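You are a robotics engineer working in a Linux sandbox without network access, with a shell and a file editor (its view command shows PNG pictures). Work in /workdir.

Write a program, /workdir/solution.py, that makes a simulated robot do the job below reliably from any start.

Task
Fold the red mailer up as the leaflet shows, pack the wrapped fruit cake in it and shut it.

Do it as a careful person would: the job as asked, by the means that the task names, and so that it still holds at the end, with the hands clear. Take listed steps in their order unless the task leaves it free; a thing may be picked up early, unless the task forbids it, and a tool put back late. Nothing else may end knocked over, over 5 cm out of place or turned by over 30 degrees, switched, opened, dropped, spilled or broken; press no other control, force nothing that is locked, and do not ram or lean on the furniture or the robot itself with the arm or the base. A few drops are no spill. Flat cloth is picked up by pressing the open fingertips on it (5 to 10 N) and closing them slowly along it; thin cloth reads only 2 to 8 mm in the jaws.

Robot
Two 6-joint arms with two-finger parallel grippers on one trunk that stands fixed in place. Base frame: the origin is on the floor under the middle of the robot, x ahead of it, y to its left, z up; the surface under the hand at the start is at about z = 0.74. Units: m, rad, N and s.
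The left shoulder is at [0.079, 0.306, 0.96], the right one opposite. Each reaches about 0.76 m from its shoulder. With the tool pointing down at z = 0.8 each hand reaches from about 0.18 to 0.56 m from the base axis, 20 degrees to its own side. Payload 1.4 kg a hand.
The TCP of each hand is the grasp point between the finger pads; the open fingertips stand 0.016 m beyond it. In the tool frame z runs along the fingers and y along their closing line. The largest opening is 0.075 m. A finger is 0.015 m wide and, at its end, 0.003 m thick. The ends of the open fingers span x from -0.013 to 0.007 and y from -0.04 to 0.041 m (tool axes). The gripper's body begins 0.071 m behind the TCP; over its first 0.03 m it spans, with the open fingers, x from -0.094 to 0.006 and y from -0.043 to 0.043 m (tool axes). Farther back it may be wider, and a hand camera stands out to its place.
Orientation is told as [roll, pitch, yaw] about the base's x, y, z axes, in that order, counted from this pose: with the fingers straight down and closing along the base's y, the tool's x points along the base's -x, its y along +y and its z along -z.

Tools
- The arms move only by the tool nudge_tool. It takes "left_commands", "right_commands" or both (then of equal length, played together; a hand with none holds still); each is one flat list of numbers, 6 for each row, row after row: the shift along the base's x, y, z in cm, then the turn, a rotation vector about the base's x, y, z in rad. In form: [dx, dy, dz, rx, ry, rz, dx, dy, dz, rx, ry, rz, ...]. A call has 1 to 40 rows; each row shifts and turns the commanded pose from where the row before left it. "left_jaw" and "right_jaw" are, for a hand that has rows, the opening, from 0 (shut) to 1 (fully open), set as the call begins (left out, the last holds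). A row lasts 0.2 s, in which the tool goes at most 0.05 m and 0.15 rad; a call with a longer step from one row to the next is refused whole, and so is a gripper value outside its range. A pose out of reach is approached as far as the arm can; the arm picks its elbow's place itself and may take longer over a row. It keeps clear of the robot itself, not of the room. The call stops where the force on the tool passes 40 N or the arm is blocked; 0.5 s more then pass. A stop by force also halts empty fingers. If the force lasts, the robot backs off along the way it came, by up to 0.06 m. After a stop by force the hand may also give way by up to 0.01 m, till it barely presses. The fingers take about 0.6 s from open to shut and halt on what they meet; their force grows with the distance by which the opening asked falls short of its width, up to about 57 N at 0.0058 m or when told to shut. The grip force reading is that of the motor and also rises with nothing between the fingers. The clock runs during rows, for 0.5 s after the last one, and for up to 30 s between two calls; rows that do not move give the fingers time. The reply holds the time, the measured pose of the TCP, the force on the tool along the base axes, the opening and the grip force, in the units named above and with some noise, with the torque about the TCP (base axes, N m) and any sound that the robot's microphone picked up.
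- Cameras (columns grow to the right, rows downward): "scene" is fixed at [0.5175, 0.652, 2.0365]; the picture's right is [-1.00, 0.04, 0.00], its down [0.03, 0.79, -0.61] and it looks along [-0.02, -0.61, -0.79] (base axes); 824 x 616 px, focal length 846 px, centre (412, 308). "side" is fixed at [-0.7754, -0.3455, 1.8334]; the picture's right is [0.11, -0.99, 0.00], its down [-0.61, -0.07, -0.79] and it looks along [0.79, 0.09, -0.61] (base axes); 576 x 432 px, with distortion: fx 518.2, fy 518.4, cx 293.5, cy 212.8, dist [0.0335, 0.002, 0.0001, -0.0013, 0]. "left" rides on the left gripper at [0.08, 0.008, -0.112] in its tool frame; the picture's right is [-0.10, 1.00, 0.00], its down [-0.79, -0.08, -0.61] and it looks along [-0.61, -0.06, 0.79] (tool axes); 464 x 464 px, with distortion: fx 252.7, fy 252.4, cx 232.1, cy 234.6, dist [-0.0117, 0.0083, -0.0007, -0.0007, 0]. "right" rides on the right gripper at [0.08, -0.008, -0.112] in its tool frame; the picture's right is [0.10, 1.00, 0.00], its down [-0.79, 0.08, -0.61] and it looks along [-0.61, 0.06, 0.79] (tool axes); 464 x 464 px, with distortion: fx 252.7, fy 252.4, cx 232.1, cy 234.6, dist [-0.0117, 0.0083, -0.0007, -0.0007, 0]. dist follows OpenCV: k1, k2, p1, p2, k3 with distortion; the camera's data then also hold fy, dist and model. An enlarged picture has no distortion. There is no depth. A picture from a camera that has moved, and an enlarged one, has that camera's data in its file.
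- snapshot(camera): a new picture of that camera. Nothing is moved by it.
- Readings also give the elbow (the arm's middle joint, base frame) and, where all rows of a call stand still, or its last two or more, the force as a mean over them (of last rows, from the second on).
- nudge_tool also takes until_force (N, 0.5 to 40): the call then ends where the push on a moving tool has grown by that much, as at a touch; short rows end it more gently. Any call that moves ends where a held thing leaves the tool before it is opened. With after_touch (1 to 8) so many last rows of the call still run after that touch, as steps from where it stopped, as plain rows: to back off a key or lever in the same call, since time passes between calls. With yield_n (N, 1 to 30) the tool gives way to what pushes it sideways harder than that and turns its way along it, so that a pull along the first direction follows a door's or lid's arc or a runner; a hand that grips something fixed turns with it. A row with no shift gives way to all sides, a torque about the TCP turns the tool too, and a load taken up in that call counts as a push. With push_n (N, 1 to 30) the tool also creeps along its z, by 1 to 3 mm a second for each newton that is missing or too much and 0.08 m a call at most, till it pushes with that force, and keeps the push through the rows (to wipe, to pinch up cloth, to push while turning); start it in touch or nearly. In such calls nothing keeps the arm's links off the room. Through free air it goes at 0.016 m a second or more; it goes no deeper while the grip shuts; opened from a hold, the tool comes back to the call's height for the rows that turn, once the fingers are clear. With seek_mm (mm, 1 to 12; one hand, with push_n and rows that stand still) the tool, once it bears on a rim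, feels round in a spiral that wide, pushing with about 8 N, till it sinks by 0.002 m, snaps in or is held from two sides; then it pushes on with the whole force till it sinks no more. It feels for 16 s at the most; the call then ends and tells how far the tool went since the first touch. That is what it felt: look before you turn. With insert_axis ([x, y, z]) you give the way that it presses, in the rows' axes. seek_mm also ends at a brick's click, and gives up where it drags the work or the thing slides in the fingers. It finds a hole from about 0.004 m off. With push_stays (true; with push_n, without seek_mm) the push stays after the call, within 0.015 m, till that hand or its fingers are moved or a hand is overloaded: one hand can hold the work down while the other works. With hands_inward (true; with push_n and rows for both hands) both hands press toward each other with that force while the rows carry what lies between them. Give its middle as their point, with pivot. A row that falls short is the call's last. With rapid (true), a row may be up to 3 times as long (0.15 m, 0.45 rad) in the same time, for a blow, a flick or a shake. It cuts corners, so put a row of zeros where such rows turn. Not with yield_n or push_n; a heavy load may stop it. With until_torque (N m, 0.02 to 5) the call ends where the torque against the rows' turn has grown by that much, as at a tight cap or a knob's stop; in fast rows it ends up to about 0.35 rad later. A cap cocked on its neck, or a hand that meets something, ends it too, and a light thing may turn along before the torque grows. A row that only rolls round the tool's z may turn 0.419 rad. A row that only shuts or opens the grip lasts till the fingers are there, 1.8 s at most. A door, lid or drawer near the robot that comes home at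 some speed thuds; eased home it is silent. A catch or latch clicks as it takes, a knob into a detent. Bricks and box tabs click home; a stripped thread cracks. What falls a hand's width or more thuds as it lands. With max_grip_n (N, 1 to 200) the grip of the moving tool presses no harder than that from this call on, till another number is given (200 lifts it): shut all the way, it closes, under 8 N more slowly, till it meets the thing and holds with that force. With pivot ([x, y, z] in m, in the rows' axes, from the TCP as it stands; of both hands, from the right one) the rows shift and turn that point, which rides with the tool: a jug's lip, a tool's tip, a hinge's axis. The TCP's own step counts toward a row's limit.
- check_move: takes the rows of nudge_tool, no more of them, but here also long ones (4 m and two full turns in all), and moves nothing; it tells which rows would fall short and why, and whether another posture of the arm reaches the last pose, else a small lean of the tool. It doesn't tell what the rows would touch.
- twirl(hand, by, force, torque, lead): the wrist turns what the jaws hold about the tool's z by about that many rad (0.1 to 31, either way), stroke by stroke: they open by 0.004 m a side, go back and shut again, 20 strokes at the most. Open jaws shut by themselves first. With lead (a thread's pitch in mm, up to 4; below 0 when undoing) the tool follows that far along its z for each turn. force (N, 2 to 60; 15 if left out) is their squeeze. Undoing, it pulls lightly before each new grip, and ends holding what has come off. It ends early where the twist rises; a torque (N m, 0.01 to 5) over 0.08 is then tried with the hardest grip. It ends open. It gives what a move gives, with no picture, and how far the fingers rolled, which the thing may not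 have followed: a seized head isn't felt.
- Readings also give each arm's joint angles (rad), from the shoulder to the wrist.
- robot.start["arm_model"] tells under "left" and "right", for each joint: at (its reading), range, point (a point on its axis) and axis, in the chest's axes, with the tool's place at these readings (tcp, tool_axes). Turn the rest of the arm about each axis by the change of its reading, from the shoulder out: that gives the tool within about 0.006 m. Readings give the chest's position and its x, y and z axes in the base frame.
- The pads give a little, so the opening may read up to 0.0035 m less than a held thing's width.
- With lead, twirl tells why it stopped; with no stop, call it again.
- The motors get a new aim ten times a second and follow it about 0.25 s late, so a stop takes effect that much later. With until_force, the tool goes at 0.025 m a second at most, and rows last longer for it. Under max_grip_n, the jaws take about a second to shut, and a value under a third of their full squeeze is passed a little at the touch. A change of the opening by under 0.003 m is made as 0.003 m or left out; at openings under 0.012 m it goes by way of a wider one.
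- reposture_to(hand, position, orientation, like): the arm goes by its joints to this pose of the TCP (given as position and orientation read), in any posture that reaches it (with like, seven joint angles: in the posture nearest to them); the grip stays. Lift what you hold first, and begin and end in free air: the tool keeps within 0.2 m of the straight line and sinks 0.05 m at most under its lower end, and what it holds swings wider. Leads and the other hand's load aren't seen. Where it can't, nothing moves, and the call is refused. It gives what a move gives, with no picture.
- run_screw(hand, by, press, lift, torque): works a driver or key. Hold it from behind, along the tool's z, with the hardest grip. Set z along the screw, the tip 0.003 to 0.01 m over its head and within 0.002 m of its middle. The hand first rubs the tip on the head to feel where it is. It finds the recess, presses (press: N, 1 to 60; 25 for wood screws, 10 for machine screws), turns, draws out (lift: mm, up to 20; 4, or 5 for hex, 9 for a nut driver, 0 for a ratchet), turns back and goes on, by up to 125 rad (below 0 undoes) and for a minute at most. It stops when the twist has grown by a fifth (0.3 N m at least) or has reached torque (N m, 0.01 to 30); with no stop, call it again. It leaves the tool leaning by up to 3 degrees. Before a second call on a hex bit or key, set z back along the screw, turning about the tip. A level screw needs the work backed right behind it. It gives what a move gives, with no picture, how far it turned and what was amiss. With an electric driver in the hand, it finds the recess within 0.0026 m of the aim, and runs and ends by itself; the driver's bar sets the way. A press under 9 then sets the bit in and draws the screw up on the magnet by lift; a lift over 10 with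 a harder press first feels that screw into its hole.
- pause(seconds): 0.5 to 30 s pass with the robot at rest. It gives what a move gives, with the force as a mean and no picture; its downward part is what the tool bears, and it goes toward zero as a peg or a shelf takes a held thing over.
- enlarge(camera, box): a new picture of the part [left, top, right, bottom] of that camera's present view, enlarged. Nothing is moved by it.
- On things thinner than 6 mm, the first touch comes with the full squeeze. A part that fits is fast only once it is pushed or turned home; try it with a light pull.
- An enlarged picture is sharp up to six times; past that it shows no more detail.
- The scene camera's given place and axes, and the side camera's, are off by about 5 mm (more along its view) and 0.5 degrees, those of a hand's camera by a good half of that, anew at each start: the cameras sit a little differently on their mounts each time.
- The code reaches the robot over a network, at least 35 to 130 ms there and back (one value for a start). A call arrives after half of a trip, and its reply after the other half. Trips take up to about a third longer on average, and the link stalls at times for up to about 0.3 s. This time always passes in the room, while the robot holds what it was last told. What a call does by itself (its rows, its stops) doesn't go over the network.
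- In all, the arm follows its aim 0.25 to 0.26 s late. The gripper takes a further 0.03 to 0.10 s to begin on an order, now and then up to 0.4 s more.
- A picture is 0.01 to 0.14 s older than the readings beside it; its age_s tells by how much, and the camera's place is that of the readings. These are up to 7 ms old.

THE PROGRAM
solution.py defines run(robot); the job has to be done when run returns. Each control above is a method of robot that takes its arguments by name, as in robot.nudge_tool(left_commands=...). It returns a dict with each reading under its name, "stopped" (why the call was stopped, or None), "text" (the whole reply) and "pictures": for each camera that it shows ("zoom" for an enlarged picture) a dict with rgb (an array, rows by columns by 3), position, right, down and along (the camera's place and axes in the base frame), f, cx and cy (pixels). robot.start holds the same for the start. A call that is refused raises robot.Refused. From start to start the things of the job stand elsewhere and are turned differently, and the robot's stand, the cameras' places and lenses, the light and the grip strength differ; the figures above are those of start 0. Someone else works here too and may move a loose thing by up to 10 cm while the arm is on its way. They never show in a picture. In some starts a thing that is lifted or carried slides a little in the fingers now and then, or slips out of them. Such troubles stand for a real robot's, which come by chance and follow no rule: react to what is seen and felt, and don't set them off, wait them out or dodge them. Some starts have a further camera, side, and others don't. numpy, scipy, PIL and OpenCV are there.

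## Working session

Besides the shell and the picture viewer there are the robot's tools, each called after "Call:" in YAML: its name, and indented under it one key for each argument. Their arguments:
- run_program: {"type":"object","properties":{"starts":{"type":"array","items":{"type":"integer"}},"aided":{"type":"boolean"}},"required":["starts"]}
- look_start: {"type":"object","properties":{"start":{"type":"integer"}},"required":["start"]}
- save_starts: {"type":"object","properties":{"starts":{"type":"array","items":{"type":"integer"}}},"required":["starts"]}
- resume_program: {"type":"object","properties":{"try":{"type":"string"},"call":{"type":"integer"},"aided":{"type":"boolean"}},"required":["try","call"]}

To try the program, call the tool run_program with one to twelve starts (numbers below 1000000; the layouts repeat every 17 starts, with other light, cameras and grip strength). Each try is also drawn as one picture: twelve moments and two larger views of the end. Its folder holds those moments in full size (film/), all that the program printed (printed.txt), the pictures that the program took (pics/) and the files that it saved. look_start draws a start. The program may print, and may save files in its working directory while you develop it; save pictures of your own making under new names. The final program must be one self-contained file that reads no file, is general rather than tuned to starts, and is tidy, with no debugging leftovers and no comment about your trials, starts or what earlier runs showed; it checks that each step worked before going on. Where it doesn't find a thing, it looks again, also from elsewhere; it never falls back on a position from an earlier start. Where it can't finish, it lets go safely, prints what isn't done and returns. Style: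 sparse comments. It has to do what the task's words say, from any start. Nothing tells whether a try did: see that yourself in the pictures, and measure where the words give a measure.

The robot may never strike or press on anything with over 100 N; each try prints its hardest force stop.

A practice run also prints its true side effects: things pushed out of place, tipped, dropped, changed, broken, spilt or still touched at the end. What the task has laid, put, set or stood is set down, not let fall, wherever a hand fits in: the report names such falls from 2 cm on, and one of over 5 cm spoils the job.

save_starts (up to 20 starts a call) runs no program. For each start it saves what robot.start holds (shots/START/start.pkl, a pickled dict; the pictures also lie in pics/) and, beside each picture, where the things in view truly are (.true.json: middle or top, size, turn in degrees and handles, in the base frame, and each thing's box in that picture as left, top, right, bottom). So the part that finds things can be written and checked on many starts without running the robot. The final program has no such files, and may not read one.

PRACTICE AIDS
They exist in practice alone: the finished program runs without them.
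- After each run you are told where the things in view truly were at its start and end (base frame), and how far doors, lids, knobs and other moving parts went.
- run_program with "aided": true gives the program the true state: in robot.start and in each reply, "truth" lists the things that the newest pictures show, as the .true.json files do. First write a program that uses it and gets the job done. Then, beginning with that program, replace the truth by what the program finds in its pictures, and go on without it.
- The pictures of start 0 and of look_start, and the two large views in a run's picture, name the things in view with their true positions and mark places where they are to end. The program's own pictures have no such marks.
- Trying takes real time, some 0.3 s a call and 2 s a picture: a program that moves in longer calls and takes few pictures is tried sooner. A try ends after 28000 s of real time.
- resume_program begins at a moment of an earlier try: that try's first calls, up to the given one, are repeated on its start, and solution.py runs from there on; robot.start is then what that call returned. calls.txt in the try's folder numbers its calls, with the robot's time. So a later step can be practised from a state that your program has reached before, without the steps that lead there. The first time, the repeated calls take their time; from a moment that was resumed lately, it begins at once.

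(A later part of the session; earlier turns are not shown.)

```bash
cd /workdir && cat f1.py
```

```text
def sole(R, opening=0.0):
    """How far the lowest corner of the fingertips lies below their middle."""
    return 6 * abs(R[2, 0]) + (opening / 2 + 3) * abs(R[2, 1])


def blend(x, knots, axes):
    """Tool axes part way along a list of them."""
    place = np.interp(x, knots, range(len(knots)))
    i = min(int(place), len(knots) - 2)
    return rot((place - i) * rotvec(axes[i + 1] @ axes[i].T)) @ axes[i]


def normal(panel, angles):
    return placement(panel, angles)[0][:, 2]


def press(rig, side, point, R, force):
    """Comes down on the card with shut fingers and keeps leaning on it."""
    point = point + sole(R) * Z
    rig.go(side, (point + 12 * Z, R))
    rig.go(side, (point - 3.5 * Z, R), step=4, hold=1, tag='touch')
    rig.go(side, (point - force / 7 * Z, R, -force * Z), hold=1, tag='press')
    if rig.tip(side)[0][2] < point[2] - 16:
        raise Trouble('a finger slid off the card')


def release(rig, side, height=110):
    point, R, _ = rig.aim[side]
    rig.go(side, (point + 5 * Z, R), (point + 18 * Z, R), (np.r_[point[:2], height], R))


def hold_flat(rig, side):
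    R = hand(side, 170, 8)
    rig.go(side, (at(side, 0, 205, 100), R), jaws=0)
    press(rig, side, at(side, 0, 205, CARD), R, 22)


def inside(side):
    return hand(side, 180, 24, 180)


def hold_floor(rig, side):
    R = inside(side)
    rig.go(side, (at(side, -45, 130, 170), R), (at(side, -35, 62, 110), R), (at(side, -22, 62, 45), R), jaws=0)
    press(rig, side, at(side, -10, 62, CARD), R, 12)


def leave_floor(rig, side):
    point, R, _ = rig.aim[side]
    rig.go(side, (point + 5 * Z, R), (point + (-10, 0, 45), R), (point + (-25, 0, 110), R), (at(side, -45, 130, 170), R))


def hold_rim(rig, side):
    R = hand(side, 180, 34, 100)
    rig.go(side, (at(side, -30, 190, 170), R), (at(side, -20, 150, 130), R), (at(side, 0, 112, 90), R), jaws=0)
    press(rig, side, at(side, 0, 103, 66.5), R, 24)


def leave_rim(rig, side):
    point, R, _ = rig.aim[side]
    rig.go(side, (point, R), (point + 8 * Z, R), (at(side, 0, 112, 90), R), (at(side, -20, 150, 130), R), (at(side, -30, 190, 170), R))


def take_front(rig, side, y, lean=0, force=35):
    """Grips the standing front wall by its faces."""
    R = turn(Y, rig.angles['front'] - 90) @ hand(side, 90, lean)
    grip, above = (on('front', at(side, -61.5 - reach, y, 1.5), rig.angles) for reach in (24, 85))
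    rig.go(side, (above + 50 * Z, R), (above, R), jaws=32)
    rig.go(side, (grip, R), hold=1)
    rig.grip(side, 0, force)
    if not 0.5 < rig.opening(side) < 6:
        raise Trouble('the front wall is not in the fingers')
    return grip, R


def let_go(rig, side):
    point, R, _ = rig.aim[side]
    rig.go(side, (point, R))
    rig.grip(side, 28)
    rig.go(side, (point - 75 * R[:, 2], R), tag='let go')


def on_front(side, angle, force=4.2):
    """A fingertip on the free edge of the front wall, later on its outside."""
    angles = {'front': angle}
    along, _, square = placement('front', angles)[0].T
    if angle < 90:
        point = on('front', at(side, -124, 78, 0), angles) - (np.interp(angle, [30, 70], [-1, 4]), 0, np.interp(angle, [30, 70], [20, 14]))
    else:
        point = on('front', at(side, -112, 78, -4), angles)
    R = turn(Y, np.interp(angle, [30, 70], [-20, 0])) @ hand(side, 90, 25)
    return point, R, force * (square + along * np.interp(angle, [15, 70], [1.8, 0]))


def fold_front_wall(rig, side, top):
    """Lifts the wall by the corner that juts over the table's edge, and bends it far past upright."""
    first = max(rig.angles['front'], 0)
    start, R, _ = on_front(side, first, 0)
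    holding = hand(-side, 180, 25)
    rig.move({-side: [(at(side, 20, 15, 70), holding)], side: [(at(side, -135, 88, 100), R)]}, jaws=0)
    press(rig, -side, at(side, 20, 15, CARD), holding, 22)
    rig.go(side, (start + at(side, -14, 6, 40), R))
    rig.go(side, (start + at(side, -12, 6, 0), R), (start, R, (7 if first < 20 else 1) * X), step=10, hold=1, tag='edge')
    angles = np.r_[np.linspace(3, 60, 16), np.linspace(70, top, 12)]
    rig.go(side, *[on_front(side, a, np.interp(a, [120, 156], [4.2, 7.5])) for a in angles if a > first], tag='arc')
    rig.wait(10)
    rig.go(side, *[on_front(side, a, f) for a, f in ((148, 3), (140, 2), (125, 1.5), (110, 1), (95, 0), (80, 0))], tag='off')
    rig.move({s: [(rig.aim[s][0] + 5 * Z, None), (np.r_[rig.aim[s][0][:2], 110], None)] for s in SIDES}, tag='front done')


def behind_lid(side, angle, moment=1.0, x=None):
    """A fingertip on the outside of the lid, bending the back wall to this angle."""
    x = x or np.interp(angle, [20, 80, 95, 112], [280, 262, 258, 232])
    angles = {'back': angle, 'lid': min(moment, 1) * np.interp(x, [124, 260], [0, 11])}
    point = on('lid', at(side, x, 55, np.interp(angle, [20, 80, 112], [-20, -14, -3])), angles)
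    axes = [hand(side, *way) for way in ((218, 56, 133), (160, 50, 115), (105, 14, 70), (120, 10, 150))]
    return point, blend(angle, [50, 90, 115, 145], axes), moment * 270 / (x - 61.5) * normal('lid', angles)


def beside_lid(side, angle, y=175):
    point, R, _ = behind_lid(side, angle, 0)
    return at(side, point[0], y, point[2]), R


def lift_back_wall(rig, side):
    """One hand tips the card by its front wall so that the other gets under the lid and lifts it."""
    under = behind_lid(side, 0)[1]
    rig.go(side, (at(side, 100, 170, 130), hand(side, 180, 40, 133)), (at(side, 275, 125, 70), under), (at(side, 275, 125, 16), under), jaws=0)
    grip, R = take_front(rig, -side, 45)
    pivot, roll = at(-side, 0, 238, 0), turn(X, side * 14)
    rig.go(-side, (pivot + roll @ (grip - pivot), roll @ R), hold=2, tag='tilt')
    rig.go(side, (at(side, 280, 68, 16), under), step=25, tag='under')
    rig.go(-side, (grip, R), step=10, tag='lowered')
    R, foot = turn(Y, 4) @ hand(-side, 90), at(-side, -64, 45, 2)
    rig.go(-side, (foot + 12 * Z, R), jaws=62)
    rig.go(-side, (foot + 5 * Z, R), (foot, R, push(-22 * Z, 32 * X)), step=5, hold=1, tag='pinned')
    rig.go(side, *[behind_lid(side, a) for a in np.linspace(10, 80, 10)], tag='arc')
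    rig.wait(6)
    rig.go(side, *[behind_lid(side, a, f) for a, f in ((72, 0.8), (60, 0.4), (48, 0), (28, 0))], beside_lid(side, 28), tag='back')
    release(rig, -side)


def crease_back_wall(rig, side, top):
    start = min(rig.angles['back'] - 6, 75)
    hold_flat(rig, -side)
    rig.go(side, (at(side, 60, 215, 190), hand(side, 170, 40, 120)), beside_lid(side, start), jaws=0)
    rig.go(side, behind_lid(side, start, 0), tag='under')
    rig.go(side, *[behind_lid(side, a, np.interp(a, [start, 100], [0, 1])) for a in np.linspace(start, 122, 10)], tag='arc')
    slide = [behind_lid(side, 122, 0.8, x) for x in (200, 170, 140, 113)]
    rig.go(side, *slide, step=15, tag='slid')
    rig.go(side, *[behind_lid(side, a, np.interp(a, [122, 156], [0.9, 1.45]), 113) for a in np.linspace(126, top, 6)], tag='pressed')
    rig.wait(10)
    rig.go(side, *[behind_lid(side, a, 0.6, 113) for a in (top - 8, 136, 128)], *slide[::-1],
           *[behind_lid(side, a, np.interp(a, [90, 140], [0, 1])) for a in (122, 114, 106, 100, 94, 88, 82, 78)], tag='off')
    rig.go(side, beside_lid(side, 78, 190))
    release(rig, -side)


def on_ear(side, wall, angles, angle, moment=1.0):
    """A fingertip on the outside of an ear, bending it to this angle; pushed high up, the back wall would give instead."""
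    ear = (f'{wall} ear', side)
    angles = {**angles, ear: angle}
    if wall == 'back':
        R = blend(angle, [0, 70, 140], [hand(side, 200, 54, 108), hand(side, 208, 54, 118), hand(side, 222, 54, 138)])
        x, y = np.interp(angle, [40, 100], [73.5, 93.5]), np.interp(angle, [40, 100], [148, 141])
    else:
        R, x, y = hand(side, 242, 12, 125), -95.5, 141
    return on(ear, at(side, x, y, -4), angles), R, moment * 2.1 * normal(ear, angles)


def fold_ear(rig, side, wall, edge, top):
    """A side panel that may jut over the table's edge is never pressed."""
    (hold_flat if side == edge else hold_floor)(rig, -side)
    start, R, _ = on_ear(side, wall, rig.angles, 0, 0)
    if wall == 'back':
        start = start + 32 * X
        way = [at(side, 30, 195, 110), at(side, start[0], 178, 70), at(side, start[0], 165, 25), start]
    else:
        start = start - 28 * X
        way = [np.r_[start[:2], 100], start]
    rig.go(side, *[(point, R) for point in way], jaws=0, tag='at ear')
    rig.go(side, *[on_ear(side, wall, rig.angles, a, np.interp(a, [-10, 10], [0, 1])) for a in np.linspace(-10, top, 14)], tag='ear')
    rig.wait(10)
    path = [on_ear(side, wall, rig.angles, a, np.interp(a, [85, top], [0, 1])) for a in np.linspace(top - 10, 75, 6)]
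    point, R, _ = path[-1]
    rig.go(side, *path, (point - 75 * R[:, 2], R), tag='off')
    (release if side == edge else leave_floor)(rig, -side)


def hold_upright(rig, side, y, lean, force):
    """Grips the front wall, sets it upright and presses the mailer down by it."""
    grip, R = take_front(rig, side, y, lean, 200)
    foot, upright = np.array([-61.5, 0, 1.5]), turn(Y, 90 - rig.angles['front'])
    grip, R = foot + upright @ (grip - foot), upright @ R
    rig.go(side, (grip, R, -force * Z), tag='upright')
    return grip, R


def crease_side(rig, side, top=64):
    """Rolls the mailer over the foot of a side wall, so that the table bends that wall up."""
    grip, R = hold_upright(rig, side, 68, -12, 4)
    hinge = at(side, 0, 108.2, 0)

    def rolled(angle, moment):
        roll = turn(X, -side * angle)
        point = hinge + roll @ (grip - hinge)
        return point, roll @ R, np.r_[0, 0, -4, push(-4 * Z, hinge - point)[3] - side * 0.17 * moment, 0, 0]

    rig.go(side, *[rolled(a, 1) for a in np.linspace(8, top, 8)], tag='rolled')
    rig.wait(8)
    rig.go(side, *[rolled(a, a > 40) for a in np.linspace(top - 8, 0, 8)], (grip, R), tag='back')
    let_go(rig, side)


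def over_wall(side):
    """The inner fingertip's way up a side panel and over the wall's top, with the force it needs."""
    for a in (25, 35, 47, 60, 75, 88):
        c, s, _ = heading(a)
        yield at(side, -8, 108 + 125 * c + np.interp(a, [25, 35, 60], [14, 0, 4]), 125 * s - 20), 1.3 * (a > 30) * at(side, 0, -1, c)
    for a in (0, 20, 40, 60, 80, 100, 115):
        c, s, _ = heading(a)
        yield at(side, -8, 106 - 41 * s + 3 * c, 66 + 41 * c + 3 * s), 3.7 * at(side, 0, -c, -s)


def square_back_wall(rig, side):
    """Folding the ears has opened the wall; while it leans, they stand too high for the inner wall to pass."""
    start = min(rig.angles['back'] - 10, 68)
    rig.go(side, (at(side, 0, 210, 190), hand(side, 170, 40, 120)), beside_lid(side, start), behind_lid(side, start, 0), jaws=0, tag='behind')
    rig.go(side, *[behind_lid(side, a, 0.3) for a in (72, 84, 94)], hold=8, tag='squared')
    rig.go(side, behind_lid(side, 85, 0), step=8)
    rig.go(side, behind_lid(side, 72, 0), beside_lid(side, 72, 190), (at(side, 0, 230, 190), hand(side, 170, 40, 120)), tag='off')


def seat_tabs(rig, side):
    """Squeezes the double wall, then strokes it downward with a light grip until the tabs click into their slots."""
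    R, before = inside(side), rig.clicks
    rig.go(side, (at(side, -8, 104, 19), R), jaws=0, hold=4, tag='squeeze'); st(rig, side)
    width = rig.opening(side)
    for tighter in (0.3, 0.8, 0, 1.3):
        rig.go(side, (at(side, -8, 105, 20), R), jaws=14, hold=3, tag='open'); st(rig, side)
        rig.grip(side, width - tighter); rig.say('again', [side]); st(rig, side)
        rig.go(side, (at(side, -8, 105, 11), R, -6 * Z), step=2, hold=2, tag='slide'); st(rig, side)
        if rig.clicks >= before + 2:
            return


def roll_side(rig, side):
    """Raises a side wall, rolls its inner wall over the ears and presses the tabs home."""
    grip, held = hold_upright(rig, -side, 62, 28, 12)
    square_back_wall(rig, side)
    R, half, path = inside(side), at(side, 0, 25.5, 0), []
    for i, (point, force) in enumerate(over_wall(side)):
        lean = turn(X, -side * np.interp(i, [2, 6], [25, 0]))
        path.append((point + lean @ half, lean @ R, push(force, -lean @ half)))
    rig.go(side, (np.r_[path[0][0][:2], 150], path[0][1]), path[0], jaws=48, tag='outside')
    rig.go(side, *path[1:], step=20, tag='roll')
    for opening, z in ((44, 35), (37, 22), (29, 17)):
        rig.go(side, (at(side, -8, 110.5 - opening / 2, z), R), jaws=opening, tag='close')
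    rig.go(-side, (grip, held), tag='eased')
    seat_tabs(rig, side)
    rig.go(side, (at(side, -8, 105, 12), R), (at(side, -8, 105, 90), R), (at(side, -25, 105, 120), R), (at(side, -45, 150, 170), R), jaws=26, tag='up')
    let_go(rig, -side)


def on_wing(side, angles, angle, moment=1.0):
    """A fingertip on the outside of a lid wing, bending it to this angle."""
    wing = ('wing', side)
    angles = {**angles, wing: angle, 'lid': angles['lid'] + 8 * moment * heading(angle)[0]}
    R = blend(angle, [0, 70], [hand(side, 228, 42, 122), hand(side, 232, 34, 122)])
    return on(wing, at(side, 180, 139, -5), angles), R, moment * 3.5 * normal(wing, angles)


def fold_wing(rig, side, top):
    grip, held = take_front(rig, -side, 45, 25)
    rig.go(-side, (grip, held, -8 * Z), tag='holding')
    start, R, _ = on_wing(side, rig.angles, 0, 0)
    rig.go(side, (at(side, 10, 190, 140), R), (at(side, start[0] + 10, 172, 122), R), (start + 11 * X, R), jaws=0, tag='at wing')
    rig.go(side, *[on_wing(side, rig.angles, a, min(1, a / 12)) for a in np.linspace(0, top, 12)], tag='wing')
    rig.wait(8)
    path = [on_wing(side, rig.angles, a, np.interp(a, [85, top], [0, 1])) for a in np.linspace(top - 10, 70, 6)]
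    rig.go(side, *path, (at(side, -20, 190, 150), None), tag='off')
    let_go(rig, -side)


def on_flap_edge(side, lid, flap, strain=0.0):
    """The tuck flap's free edge between the fingers."""
    angles = {'back': 90, 'lid': lid, 'flap': flap}
    into, across = -at(side, *heading(18)), -side * Z
    R = placement('flap', angles)[0] @ np.c_[np.cross(across, into), across, into]
    return on('flap', at(side, 268, 55, 1.5), angles), R, strain * np.r_[-3.6 * normal('lid', angles), -0.2 * Y]


def crease_flap(rig, side, top):
    hold_rim(rig, -side)
    grip, R, _ = on_flap_edge(side, rig.angles['lid'], max(rig.angles['flap'], 20))
    rig.go(side, (at(side, -20, 130, 250), R), (grip - 45 * R[:, 2], R), jaws=64, tag='over flap')
    rig.go(side, (grip, R), hold=1)
    rig.grip(side, 0, 35)
    if not 0.5 < rig.opening(side) < 8:
        raise Trouble('the tuck flap is not in the fingers')
    rig.go(side, *[on_flap_edge(side, *way) for way in ((-5, 50, 0.6), (-12, 75, 1), (-24, 95, 1), (-36, top, 1))], hold=2, tag='creased')
    rig.wait(5)
    back = ((-27, 100, 0.6), (-15, 80, 0.2), (0, 62, -0.3), (12, 60, -0.3), (0, 60, 0))
    rig.go(side, *[on_flap_edge(side, *way) for way in back], step=20, tag='relaxed')
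    rig.grip(side, 50)
    grip, R, _ = rig.aim[side]
    rig.go(side, (grip - 55 * R[:, 2], R), tag='let go')
    leave_rim(rig, -side)


def on_lid(side, angle, moment=1.0):
    """A fingertip on the outside of the lid."""
    angles = {'back': 90, 'lid': angle}
    point = on('lid', at(side, 226, -15, np.interp(angle, [0, 30], [-15, -4.5])), angles)
    return point, hand(side, 90, 32, 130), moment * 2.8 * normal('lid', angles)


def crease_lid(rig, side):
    hold_rim(rig, -side)
    first = rig.angles['lid'] - 5
    start, R, _ = on_lid(side, first, 0)
    rig.go(side, (at(side, 20, 20, 255), R), (np.r_[start[:2] - (10, 0), 228], R), (start, R), jaws=0, tag='behind')
    rig.go(side, *[on_lid(side, a, np.clip(a / 10, 0, 1)) for a in np.linspace(first + 5, 85, 14)], step=25, tag='lid')
    rig.wait(8)
    rig.go(side, *[on_lid(side, a, 0) for a in (75, 60, 45, 35)], step=15, tag='eased')
    rig.go(side, (rig.aim[side][0] + 50 * Z, None))
    leave_rim(rig, -side)


def on_flap(side, lid, flap, strain=0.85, reach=31):
    """A fingertip on the outside of the tuck flap, with the force that holds flap and lid at these angles."""
    angles = {'back': 90, 'lid': lid, 'flap': flap}
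    along, _, square = placement('flap', angles)[0].T
    bend = 5 * (flap - 57) / reach
    pull = (7 * (lid - 46) - bend * (reach + 119 * heading(flap)[0])) / 119
    return on('flap', at(side, 243.6 + reach, -15, -4.5), angles), hand(side, 90, 32, 130), strain * (bend * square + pull * along)


def tuck_flap(rig, side):
    """Bends the flap in behind the front wall, then presses the lid down."""
    hold_rim(rig, -side)
    start, R, _ = on_flap(side, rig.angles['lid'], rig.angles['flap'], 0)
    rig.go(side, (start + at(side, -8, 40, 80), R), (start + (-8, 0, 30), R), (start + (-4, 0, 10), R), jaws=0)
    rig.go(side, (start, R), step=15, tag='on flap')
    spot, held, down = rig.aim[-side]
    for way in ((60, 70), (64, 80), (61, 90), (57, 100), (57, 108), (64, 108), (72, 105)):
        point, R, force = on_flap(side, *way)
        rig.move({side: [(point, R, force)], -side: [(spot, held, down[:3] - 0.5 * force[0] * X)]}, step=6, hold=1, tag=str(way))
    rig.move({side: [(point + (-3, 0, 0), R), (point + (-16, 0, 6), R)], -side: [(spot, held, down)]}, step=5, tag='eased')
    rig.go(side, ((-75, 0, 135), R), tag='off')
    rig.go(side, ((-35, 0, 135), R), ((-45, 0, 74), R, -2 * Z), step=10, tag='down')
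    leave_rim(rig, -side)
    rig.go(side, ((-48, 0, 69), R, -8 * Z), step=5, tag='shut')
    rig.wait(10)
    rig.go(side, ((-48, 0, 74), R), ((-48, 0, 87), R), step=2, tag='eased')
    rig.go(side, (at(side, -70, 60, 160), R), tag='up')
```

```bash
cd /workdir && cat p1.py p2.py p3.py
```

```text
def spaced(outline, step=7.0):
    corners = np.array(outline, float)
    return np.vstack([np.linspace(a, b, int(np.linalg.norm(b - a) / step) + 1, endpoint=False)
                      for a, b in zip(corners, np.roll(corners, -1, 0))])


def level(points, height):
    return np.c_[points, np.full(len(points), height)]


def clockwise(outline):
    return cv2.contourArea(np.float32(outline), True) < 0


def both_faces(outline):
    """Each face runs clockwise as seen from outside. The card's cut edges are left out: they are not red."""
    points = spaced(outline if clockwise(outline) else outline[::-1])
    return level(points, CARD), level(points[::-1], 0)


FACES = {name: both_faces(panel[3]) for name, panel in PANELS.items()}


def mailer_faces(angles):
    faces = []
    for name, layers in FACES.items():
        R, t = placement(name, angles)
        faces += [layer @ R.T + t for layer in layers]
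    return faces


def cake_slice(height, inset):
    x, y, corner = 75 - inset, 27.5 - inset, 4
    return level(spaced(symmetric([(-x, y - corner), (corner - x, y), (x - corner, y), (x, y - corner)]), 4), height)


CAKE = [cake_slice(*layer) for layer in ((1, 3), (5, 0), (12, 0), (19, 0), (26, 0), (33, 0), (37.5, 4))]


def laid(points, pose):
    """Points of a thing that lies on the table at (x, y, yaw), in the base frame."""
    return points @ turn(Z, pose[2]).T + (pose[0], pose[1], TABLE)


def sample(image, pixels):
    """Bilinear lookup; NaN outside the picture."""
    return ndimage.map_coordinates(image, [pixels[..., 1], pixels[..., 0]], order=1, cval=np.nan)


class View:
    """A hand camera's picture, sorted by colour at twice its size."""

    def __init__(self, picture, arm, opening):
        self.arm, self.joints = arm, arm.joints_of(picture)
        self.focal = 2 * np.array([picture['f'], picture.get('fy', picture['f'])])
        self.centre = 2 * np.array([picture['cx'], picture['cy']]) + SHIFT
        self.lens = picture.get('dist', [0] * 5)
        self.rgb = cv2.resize(cv2.GaussianBlur(picture['rgb'].astype(np.float32), (0, 0), 0.6), None, fx=2, fy=2)
        self.place()
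        r, g, b = cv2.split(self.rgb / (self.rgb.sum(2, keepdims=True) + 20))
        self.own = self.gripper(opening)
        dark = (self.rgb.max(2) < 90) & (np.abs(r - b) < 0.09) & (r > b - 0.01) & (g < r + 0.02)
        self.hidden = self.own | (cv2.dilate(cv2.erode(dark.astype(np.uint8), None, iterations=3), None, iterations=6) > 0)
        red, cake = r - 2 * g + b > 0.2, (g - b > 0.042) & (r - g < 1.1 * (g - b)) & (r - b < 0.26)
        self.masks = {'mailer': red, 'beside': ~red, 'cake': cake, 'green': cake & (g > r), 'cream': cake & (g < r)}
        self.fields = {}

    def place(self):
        self.position, self.axes = self.arm.camera(self.joints)

    def project(self, points):
        local = (points - self.position) @ self.axes
        x, y = np.moveaxis(np.clip(local[..., :2] / np.maximum(local[..., 2:], 5), -2, 2), -1, 0)
        k1, k2, p1, p2, _ = self.lens
        square = x * x + y * y
        gain = 1 + k1 * square + k2 * square ** 2 + 2 * (p1 * y + p2 * x)
        return np.stack([x * gain + p2 * square, y * gain + p1 * square], -1) * self.focal + self.centre

    def vote(self, colour, points):
        """1 for points that fall on a colour, -1 beside it, 0 out of sight."""
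        votes = np.pad(np.where(self.hidden, 0, 2 * self.masks[colour].astype(np.int8) - 1), 1)
        pixels = np.clip(self.project(points) + 1.5, 0, len(votes) - 1).astype(int)
        return votes[pixels[..., 1], pixels[..., 0]]

    def draw(self, outlines):
        mask = np.zeros(self.rgb.shape[:2], np.uint8)
        for pixels in outlines:
            cv2.fillPoly(mask, [np.int32(pixels * 16)], 1, shift=4)
        return mask

    def gripper(self, opening):
        tip, R = self.arm.pose(self.joints)
        finger = np.array([(6, 0, 0), (6, 3, 0), (-6, 3, 0), (-6, 0, 0), (6, 0, -78), (6, 32, -78), (-50, 32, -61), (-95, 0, -63)])
        body = np.array([(x, y, z) for x in (-94, 10) for y in (-72, 72) for z in (-74, -141)])
        parts = [(finger + (0, opening / 2, 0)) * (1, s, 1) for s in SIDES] + [body]
        hulls = [cv2.convexHull(np.float32(self.project(tip + part @ R.T)))[:, 0] for part in parts]
        return cv2.dilate(self.draw(hulls), None, iterations=16) > 0

    def distance(self, thing):
        """Signed distance to the thing's edge in the picture, NaN where a gripper hides it."""
        if thing not in self.fields:
            inside = cv2.morphologyEx(self.masks[thing].astype(np.uint8), cv2.MORPH_CLOSE, np.ones((7, 7)))
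            inside = ndimage.binary_fill_holes(cv2.morphologyEx(inside, cv2.MORPH_OPEN, np.ones((3, 3))))
            away = [cv2.distanceTransform(np.uint8(~part | self.hidden), cv2.DIST_L2, 5) for part in (inside, ~inside)]
            field = np.clip(np.where(inside, 0.5 - away[1], away[0] - 0.5), -200, 200)
            self.fields[thing] = np.where(self.hidden, np.nan, cv2.GaussianBlur(field, (0, 0), 1))
        return self.fields[thing]

    def contour(self, faces):
        """Which points lie on the common silhouette of the faces that are turned to the camera."""
        outlines = [self.project(face) for face in faces]
        shown = np.concatenate([[not clockwise(pixels)] * len(pixels) for pixels in outlines])
        filled = cv2.morphologyEx(self.draw(p for p in outlines if not clockwise(p)), cv2.MORPH_CLOSE, np.ones((7, 7)))
        return shown & (sample(cv2.erode(filled, None).astype(np.float32), np.vstack(outlines)) < 0.6)

    def mismatch(self, thing, faces):
        """Pixels where the picture and the faces clearly disagree, and pixels where both show the thing."""
        field, drawn = self.distance(thing), self.draw([self.project(face) for face in faces])
        near, core = cv2.dilate(drawn, None, iterations=40) > 0, cv2.erode(drawn, None, iterations=6) > 0
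        extra = near & (cv2.dilate(drawn, None, iterations=6) == 0) & (field < -3)
        return extra.sum() + (core & (field > 5)).sum(), (core & (field < 0)).sum()


def fit(views, thing, shape, guess, spread, scales=(24, 16, 10, 6, 4, 3, 2, 1.5, 1.5)):
    """Moves a shape's parameters until its silhouettes lie on the thing's edges; also tells how many points do."""
    x, spread = np.array(guess, float), np.array(spread, float)
    for scale in scales:
        faces = shape(x)
        rims = [view.contour(faces) for view in views]

        def errors(values):
            points = np.vstack(shape(values))
            return np.concatenate([sample(v.distance(thing), v.project(points[rim])) for v, rim in zip(views, rims)])

        for _ in range(2):
            error = errors(x)
            slopes = np.array([(errors(x + 0.02 * step) - error) / 0.02 for step in np.diag(spread)]).T
            seen = np.isfinite(slopes).all(1)
            error, slopes = error[seen], slopes[seen]
            weighted = slopes.T / (scale ** 2 + error ** 2) / 8
            x -= spread * np.linalg.solve(weighted @ slopes + np.eye(len(x)), weighted @ error + (x - guess) / spread)
    return x, int((np.abs(error) < 3).sum()), len(error)


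BLANK = mailer_faces({})
AROUND_BLANK = symmetric([(-150, 60), (-150, 130), (-115, 190), (-85, 215), (-40, 265), (40, 265), (85, 215), (125, 185),
                          (200, 175), (255, 130), (315, 100), (325, 30)])


def dots(faces):
    """Some points well inside the faces."""
    return np.vstack([0.7 * face[::8] + 0.3 * face.mean(0) for face in faces[::2]])


BLANK_PATTERN = [('mailer', dots(BLANK)), ('beside', level(spaced(AROUND_BLANK, 40), 0))]


def search(views, pattern, centre, reach, steps):
    """The pose around a centre at which the points of a pattern best fall on their colours, and its score."""
    xs, ys, yaws = (c + np.arange(-r, r + 1, s) for c, r, s in zip(centre, reach, steps))
    spots = level(np.stack(np.meshgrid(xs, ys), -1).reshape(-1, 2), TABLE)
    found = []
    for yaw in yaws:
        scores = np.min([sum(view.vote(colour, spots[:, None] + points @ turn(Z, yaw).T).mean(1) for view in views)
                         for colour, points in pattern], 0)
        found.append((scores.max(), (*spots[scores.argmax(), :2], yaw)))
    score, pose = max(found)
    return np.array(pose, float), score


def sight_blank(view, pose):
    """Where the camera truly stands in the frame of the flat card, or None."""
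    def placed(x):
        return turn(Z, pose[2]) @ rot(np.radians(x[3:])), np.r_[pose[:2], TABLE] + x[:3]

    def shape(x):
        R, t = placed(x)
        return [face @ R.T + t for face in BLANK]

    x, good, count = fit([view], 'mailer', shape, np.zeros(6), [25, 25, 15, 4, 4, 4])
    wrong, right = view.mismatch('mailer', shape(x))
    sight_blank.info = good, count, wrong, right
    if good < max(100, 0.7 * count) or wrong > 0.02 * right:
        return None
    R, t = placed(x)
    return (view.position - t) @ R, R.T @ view.axes


def fingertip_pixels(view):
    """Where the ends of the open fingers should show."""
    tip, R = view.arm.pose(view.joints)
    return view.project(tip + np.array([(5.5, s * 39, 0) for s in SIDES]) @ R.T)


def find_fingertips(views, half=44):
    """Where they do show: the topmost points that stay dark in all pictures."""
    bright = np.max([view.rgb.max(2) for view in views], 0)
    tips = []
    for u, v in fingertip_pixels(views[0]).astype(int) - half:
        window = bright[v:v + 2 * half, u:u + 2 * half]
        labels = ndimage.label(window < np.percentile(window, [3, 50]).mean())[0]
        rows, columns = np.nonzero(labels == np.bincount(labels[-1], labels[-1] > 0).argmax())
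        top = rows < rows.min() + 6
        tips.append((u + columns[top].mean(), v + rows[top].mean() - 3.5))
    return np.array(tips)


def calibrate(arms, sightings, fingertips, poses):
    """Fits the arms' errors and the card's poses to the sightings and to the fingertips' pixels."""
    count = 2 * len(ARM_ERRORS)

    def errors(x):
        for arm, values in zip(arms, x[:count].reshape(2, -1)):
            arm.correct(values)
        found = []
        for view, place, axes, index in sightings:
            pose, ray = x[count:].reshape(-1, 3)[index], axes @ (0, -0.39, 0.92)
            sight = -ray * place[2] / ray[2]
            view.place()
            R = view.axes @ axes.T
            found.append(np.r_[(view.position + R @ sight * (1 + view.arm.depth) - laid(place + sight, pose)) / 1.1,
                               np.degrees(rotvec(R @ turn(Z, -pose[2]))) / 0.25])
        for view, pixels in fingertips:
            view.place()
            found.append((fingertip_pixels(view) - pixels).ravel() / 1.2)
        return np.concatenate([x[:count]] + [e / (1 + e @ e / 40) ** 0.25 for e in found])

    x = least_squares(errors, np.concatenate([arm.errors for arm in arms] + list(poses)), ftol=1e-3, max_nfev=20).x
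    calibrate.left = errors(x)[count:]
    return x[count:].reshape(-1, 3)


CELL = 4.0
CORNER = np.array([120, -700])
MAP = np.stack(np.meshgrid(np.arange(CORNER[0], 1000, CELL), np.arange(CORNER[1], 700, CELL), TABLE, indexing='ij'), -1)[:, :, 0]


def table_votes(views, pose):
    """For each cell of MAP, how many pictures show the table there and how many show something else."""
    yes, no = np.zeros((2, *MAP.shape[:2]))
    ring = laid(level(spaced(AROUND_BLANK), 0), pose)
    for view in views:
        total = view.rgb.sum(2) + 20
        r, g, b = cv2.split(view.rgb / total[..., None])
        traits = [np.where(view.hidden, np.nan, trait) for trait in ((r - b) / 0.045, (2 * g - r - b) / 0.05, np.log(total) / 1.1)]
        usual = np.array([sample(trait, view.project(ring)) for trait in traits])
        if np.isfinite(usual[0]).sum() < 25:
            continue
        pixels = view.project(MAP)
        odd = np.max([np.abs(sample(trait, pixels) - mean) for trait, mean in zip(traits, np.nanpercentile(usual, 40, 1))], 0)
        yes += odd < 1
        no += odd > 1
    return yes, no


def placed(points, poses):
    """Points (x, y) of a thing at many poses at once."""
    poses, points = np.atleast_2d(poses), np.array(points, float)
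    spots = (poses[:, :1] + 1j * poses[:, 1:2]) + np.exp(1j * np.radians(poses[:, 2:])) * (points[:, 0] + 1j * points[:, 1])
    return np.stack([spots.real, spots.imag], -1)


def grid(*ranges):
    return np.stack(np.meshgrid(*[np.arange(*r, dtype=float) for r in ranges]), -1).reshape(-1, len(ranges))


def area(outlines):
    mask = np.zeros(MAP.shape[:2], np.uint8)
    for outline in outlines:
        cv2.fillPoly(mask, [np.int32((outline - CORNER)[:, ::-1] / CELL + 0.5)], 1)
    return mask > 0


def clearance(mask):
    """A function that tells how far points lie outside the masked cells."""
    field = (ndimage.distance_transform_edt(~mask) - ndimage.distance_transform_edt(mask)) * CELL
    return lambda points: ndimage.map_coordinates(field, np.moveaxis(points - CORNER, -1, 0) / CELL, order=1, mode='nearest')


def short(values, wanted):
    return np.maximum(wanted - values, 0)


OUTLINE = spaced(symmetric([(-124, 105), (-106, 161), (-63, 171), (-56, 238), (56, 238), (63, 171), (177, 150), (218, 150),
                            (244, 95), (299, 85)]), 50)
CAKE_OUTLINE = symmetric([(-75, 28), (0, 28), (75, 28)])
ELBOW_ROOM = symmetric([(-150, 310), (-80, 365), (0, 385), (90, 385), (160, 350)])
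LIFTER_ROOM = np.array([(150, 340), (250, 300), (300, 270), (320, 180)])
LOW_HANDS = spaced(symmetric([(-150, 200), (-50, 325), (20, 325), (40, 265), (160, 280), (160, 200), (120, 140)]), 50)
LOW_LIFTER = np.array([(195, 130), (195, 205), (280, 270), (312, 240), (312, 130), (280, 50)])
PLACES = grid((350, 435, 3), (-159, 110, 3), (-30, 31, 2))


class Room:
    """The table's near edge, the things that stand about, and the best places to work between them."""

    def __init__(self, yes, no, pose, cake):
        known = clearance(area([*placed(OUTLINE, pose), *placed(CAKE_OUTLINE, cake)]))(MAP[..., :2])
        table = ndimage.binary_opening((yes > 0.5 * no) & (known > 6), iterations=2)
        other = (yes <= 0.5 * no) & (no > 0) & (known > 14)
        self.find_edge(table & (MAP[..., 0] > 180), other)
        self.clear = clearance(ndimage.binary_opening(other & (self.depth(MAP[..., :2]) > 10), iterations=3))
        self.home = PLACES[self.work_cost(PLACES).argmin()]
        self.lifter = min(SIDES, key=lambda side: self.lifting_cost(PLACES, side).min() + side * np.tanh((cake[1] - self.home[1]) / 80))
        self.costs = {'edge': self.edge_cost, 'lift': lambda poses: self.lifting_cost(poses, self.lifter), 'work': self.work_cost}
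        self.goals = {stage: PLACES[cost(PLACES).argmin()] for stage, cost in self.costs.items()}

    def find_edge(self, table, other):
        """The line with most of the table's border on it and no table before it."""
        inside, border, found = MAP[table, :2], MAP[table & ndimage.binary_dilation(other), :2], []
        for angle in np.arange(-60, 60, 0.5):
            along = np.sort(inside @ heading(angle)[:2])
            depths = border @ heading(angle)[:2]
            for offset in np.arange(along[0], along[len(along) // 100], 2):
                near = np.abs(depths - offset) < 4
                found.append((near.sum() - np.searchsorted(along, offset - 6) / 3, angle, depths[near].mean() - 2 if near.any() else offset))
        _, self.angle, self.offset = max(found)
        self.edge = LEFT if self.angle < 0 else RIGHT

    def depth(self, points):
        """How far points lie inside the table's edge."""
        return points @ heading(self.angle)[:2] - self.offset

    def crowding(self, points, poses, wanted=25):
        return (short(self.clear(placed(points, poses)), wanted) ** 2).sum(1) / 150

    def edge_cost(self, poses):
        """A corner of the front wall has to jut over the table's edge."""
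        corner = placed([(-124, self.edge * 78)], poses)[:, 0]
        misses = ((self.depth(corner) + 29) / 5, (corner[:, 0] - 298) / 12, (poses[:, 2] - 0.6 * self.angle) / 5, poses[:, 1] / 150)
        return np.square(misses).sum(0) + self.crowding(OUTLINE, poses)

    def strain(self, poses):
        """How awkward it is for the arms to work there, or how badly the table bears the floor."""
        x, y, yaw = poses.T
        jutting = short(self.depth(placed([(-61, self.edge * 108)], poses)[:, 0]), 0)
        return np.square([(x - 392) / 14, yaw / 4, short(-np.abs(y), -45) / 30, y / 100, jutting / 5]).sum(0)

    def lifting_cost(self, poses, side):
        room = [*OUTLINE, *LIFTER_ROOM * (1, side), *LIFTER_ROOM[:2] * (1, self.edge), (0, -self.edge * 290)]
        misses = short(side * poses[:, 1], -40) / 40, short(-poses[:, 0], -392) / 10, (poses[:, 1] - self.home[1]) / 50
        return self.strain(poses) + self.crowding(room, poses) + np.square(misses).sum(0)

    def work_cost(self, poses):
        return self.strain(poses) + self.crowding(ELBOW_ROOM, poses)

    def suits(self, stage, pose):
        now, best = self.costs[stage](np.array([pose, self.goals[stage]]))
        return now < best + 5

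    def route(self, start, goal):
        """Poses from start to goal that keep the card away from the things around."""
        shares = np.linspace(0, 1, int(np.abs((goal - start) * (1, 1, 3)).max() / 25) + 2)[:, None]
        routes = [(start + shares * (goal - start) + np.sin(np.pi * shares) * (*bow, 0), bow) for bow in grid(*[(-60, 61, 15)] * 2)]
        return min(routes, key=lambda way: self.crowding(OUTLINE, way[0]).mean() + way[1] @ way[1] / 1000)[0]

    def needed(self, pose, stages):
        """Clearance from the ground that card and hands sweep on their way through these stages."""
        swept = []
        for stage, goal in stages.items():
            swept += [*placed(LOW_HANDS if stage == 'work' else OUTLINE, self.route(pose, goal))]
            swept += [*placed(LOW_LIFTER * (1, self.lifter), goal)] * (stage == 'lift')
            pose = goal
        return clearance(area(swept))

    def parking(self, cake, needed, shoulders):
        """The hand that is to pack the cake, and a pose for it out of the way that points at its shoulder."""
        spots, later, found = grid((440, 720, 8), (-450, 500, 8)), self.needed(self.home, {'work': self.home}), []
        for side, shoulder in shoulders.items():
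            reach = (spots - shoulder[:2]) @ (1, 1j)
            poses = np.c_[spots, np.degrees(np.angle(reach))]
            now, then, edge = ((short(room(placed(CAKE_OUTLINE, poses)), 32) ** 2).sum(1) / 100 for room in (needed, later, self.depth))
            boom = ((placed([(-165, 0)], poses)[:, 0] - self.home[:2]) * (1, side) - (115, 190)).max(1)
            misses = short(-np.abs(reach), -600) / 22, short(boom, 0) / 12, short(side * (spots[:, 1] - self.home[1]), 60)
            cost = (now + np.minimum(then, 7) + edge + np.square(misses).sum(0) + np.linalg.norm(spots - cake[:2], axis=1) / 100
                    + self.crowding(CAKE_OUTLINE + symmetric([(-150, 40), (0, 70)]), poses, 40)
                    + self.crowding([(20, side * 350), (150, side * 350)], self.home) + short(side * cake[1], -40) / 15)
            found.append((cost.min(), side, poses[cost.argmin()]))
        return min(found)[1:]
```

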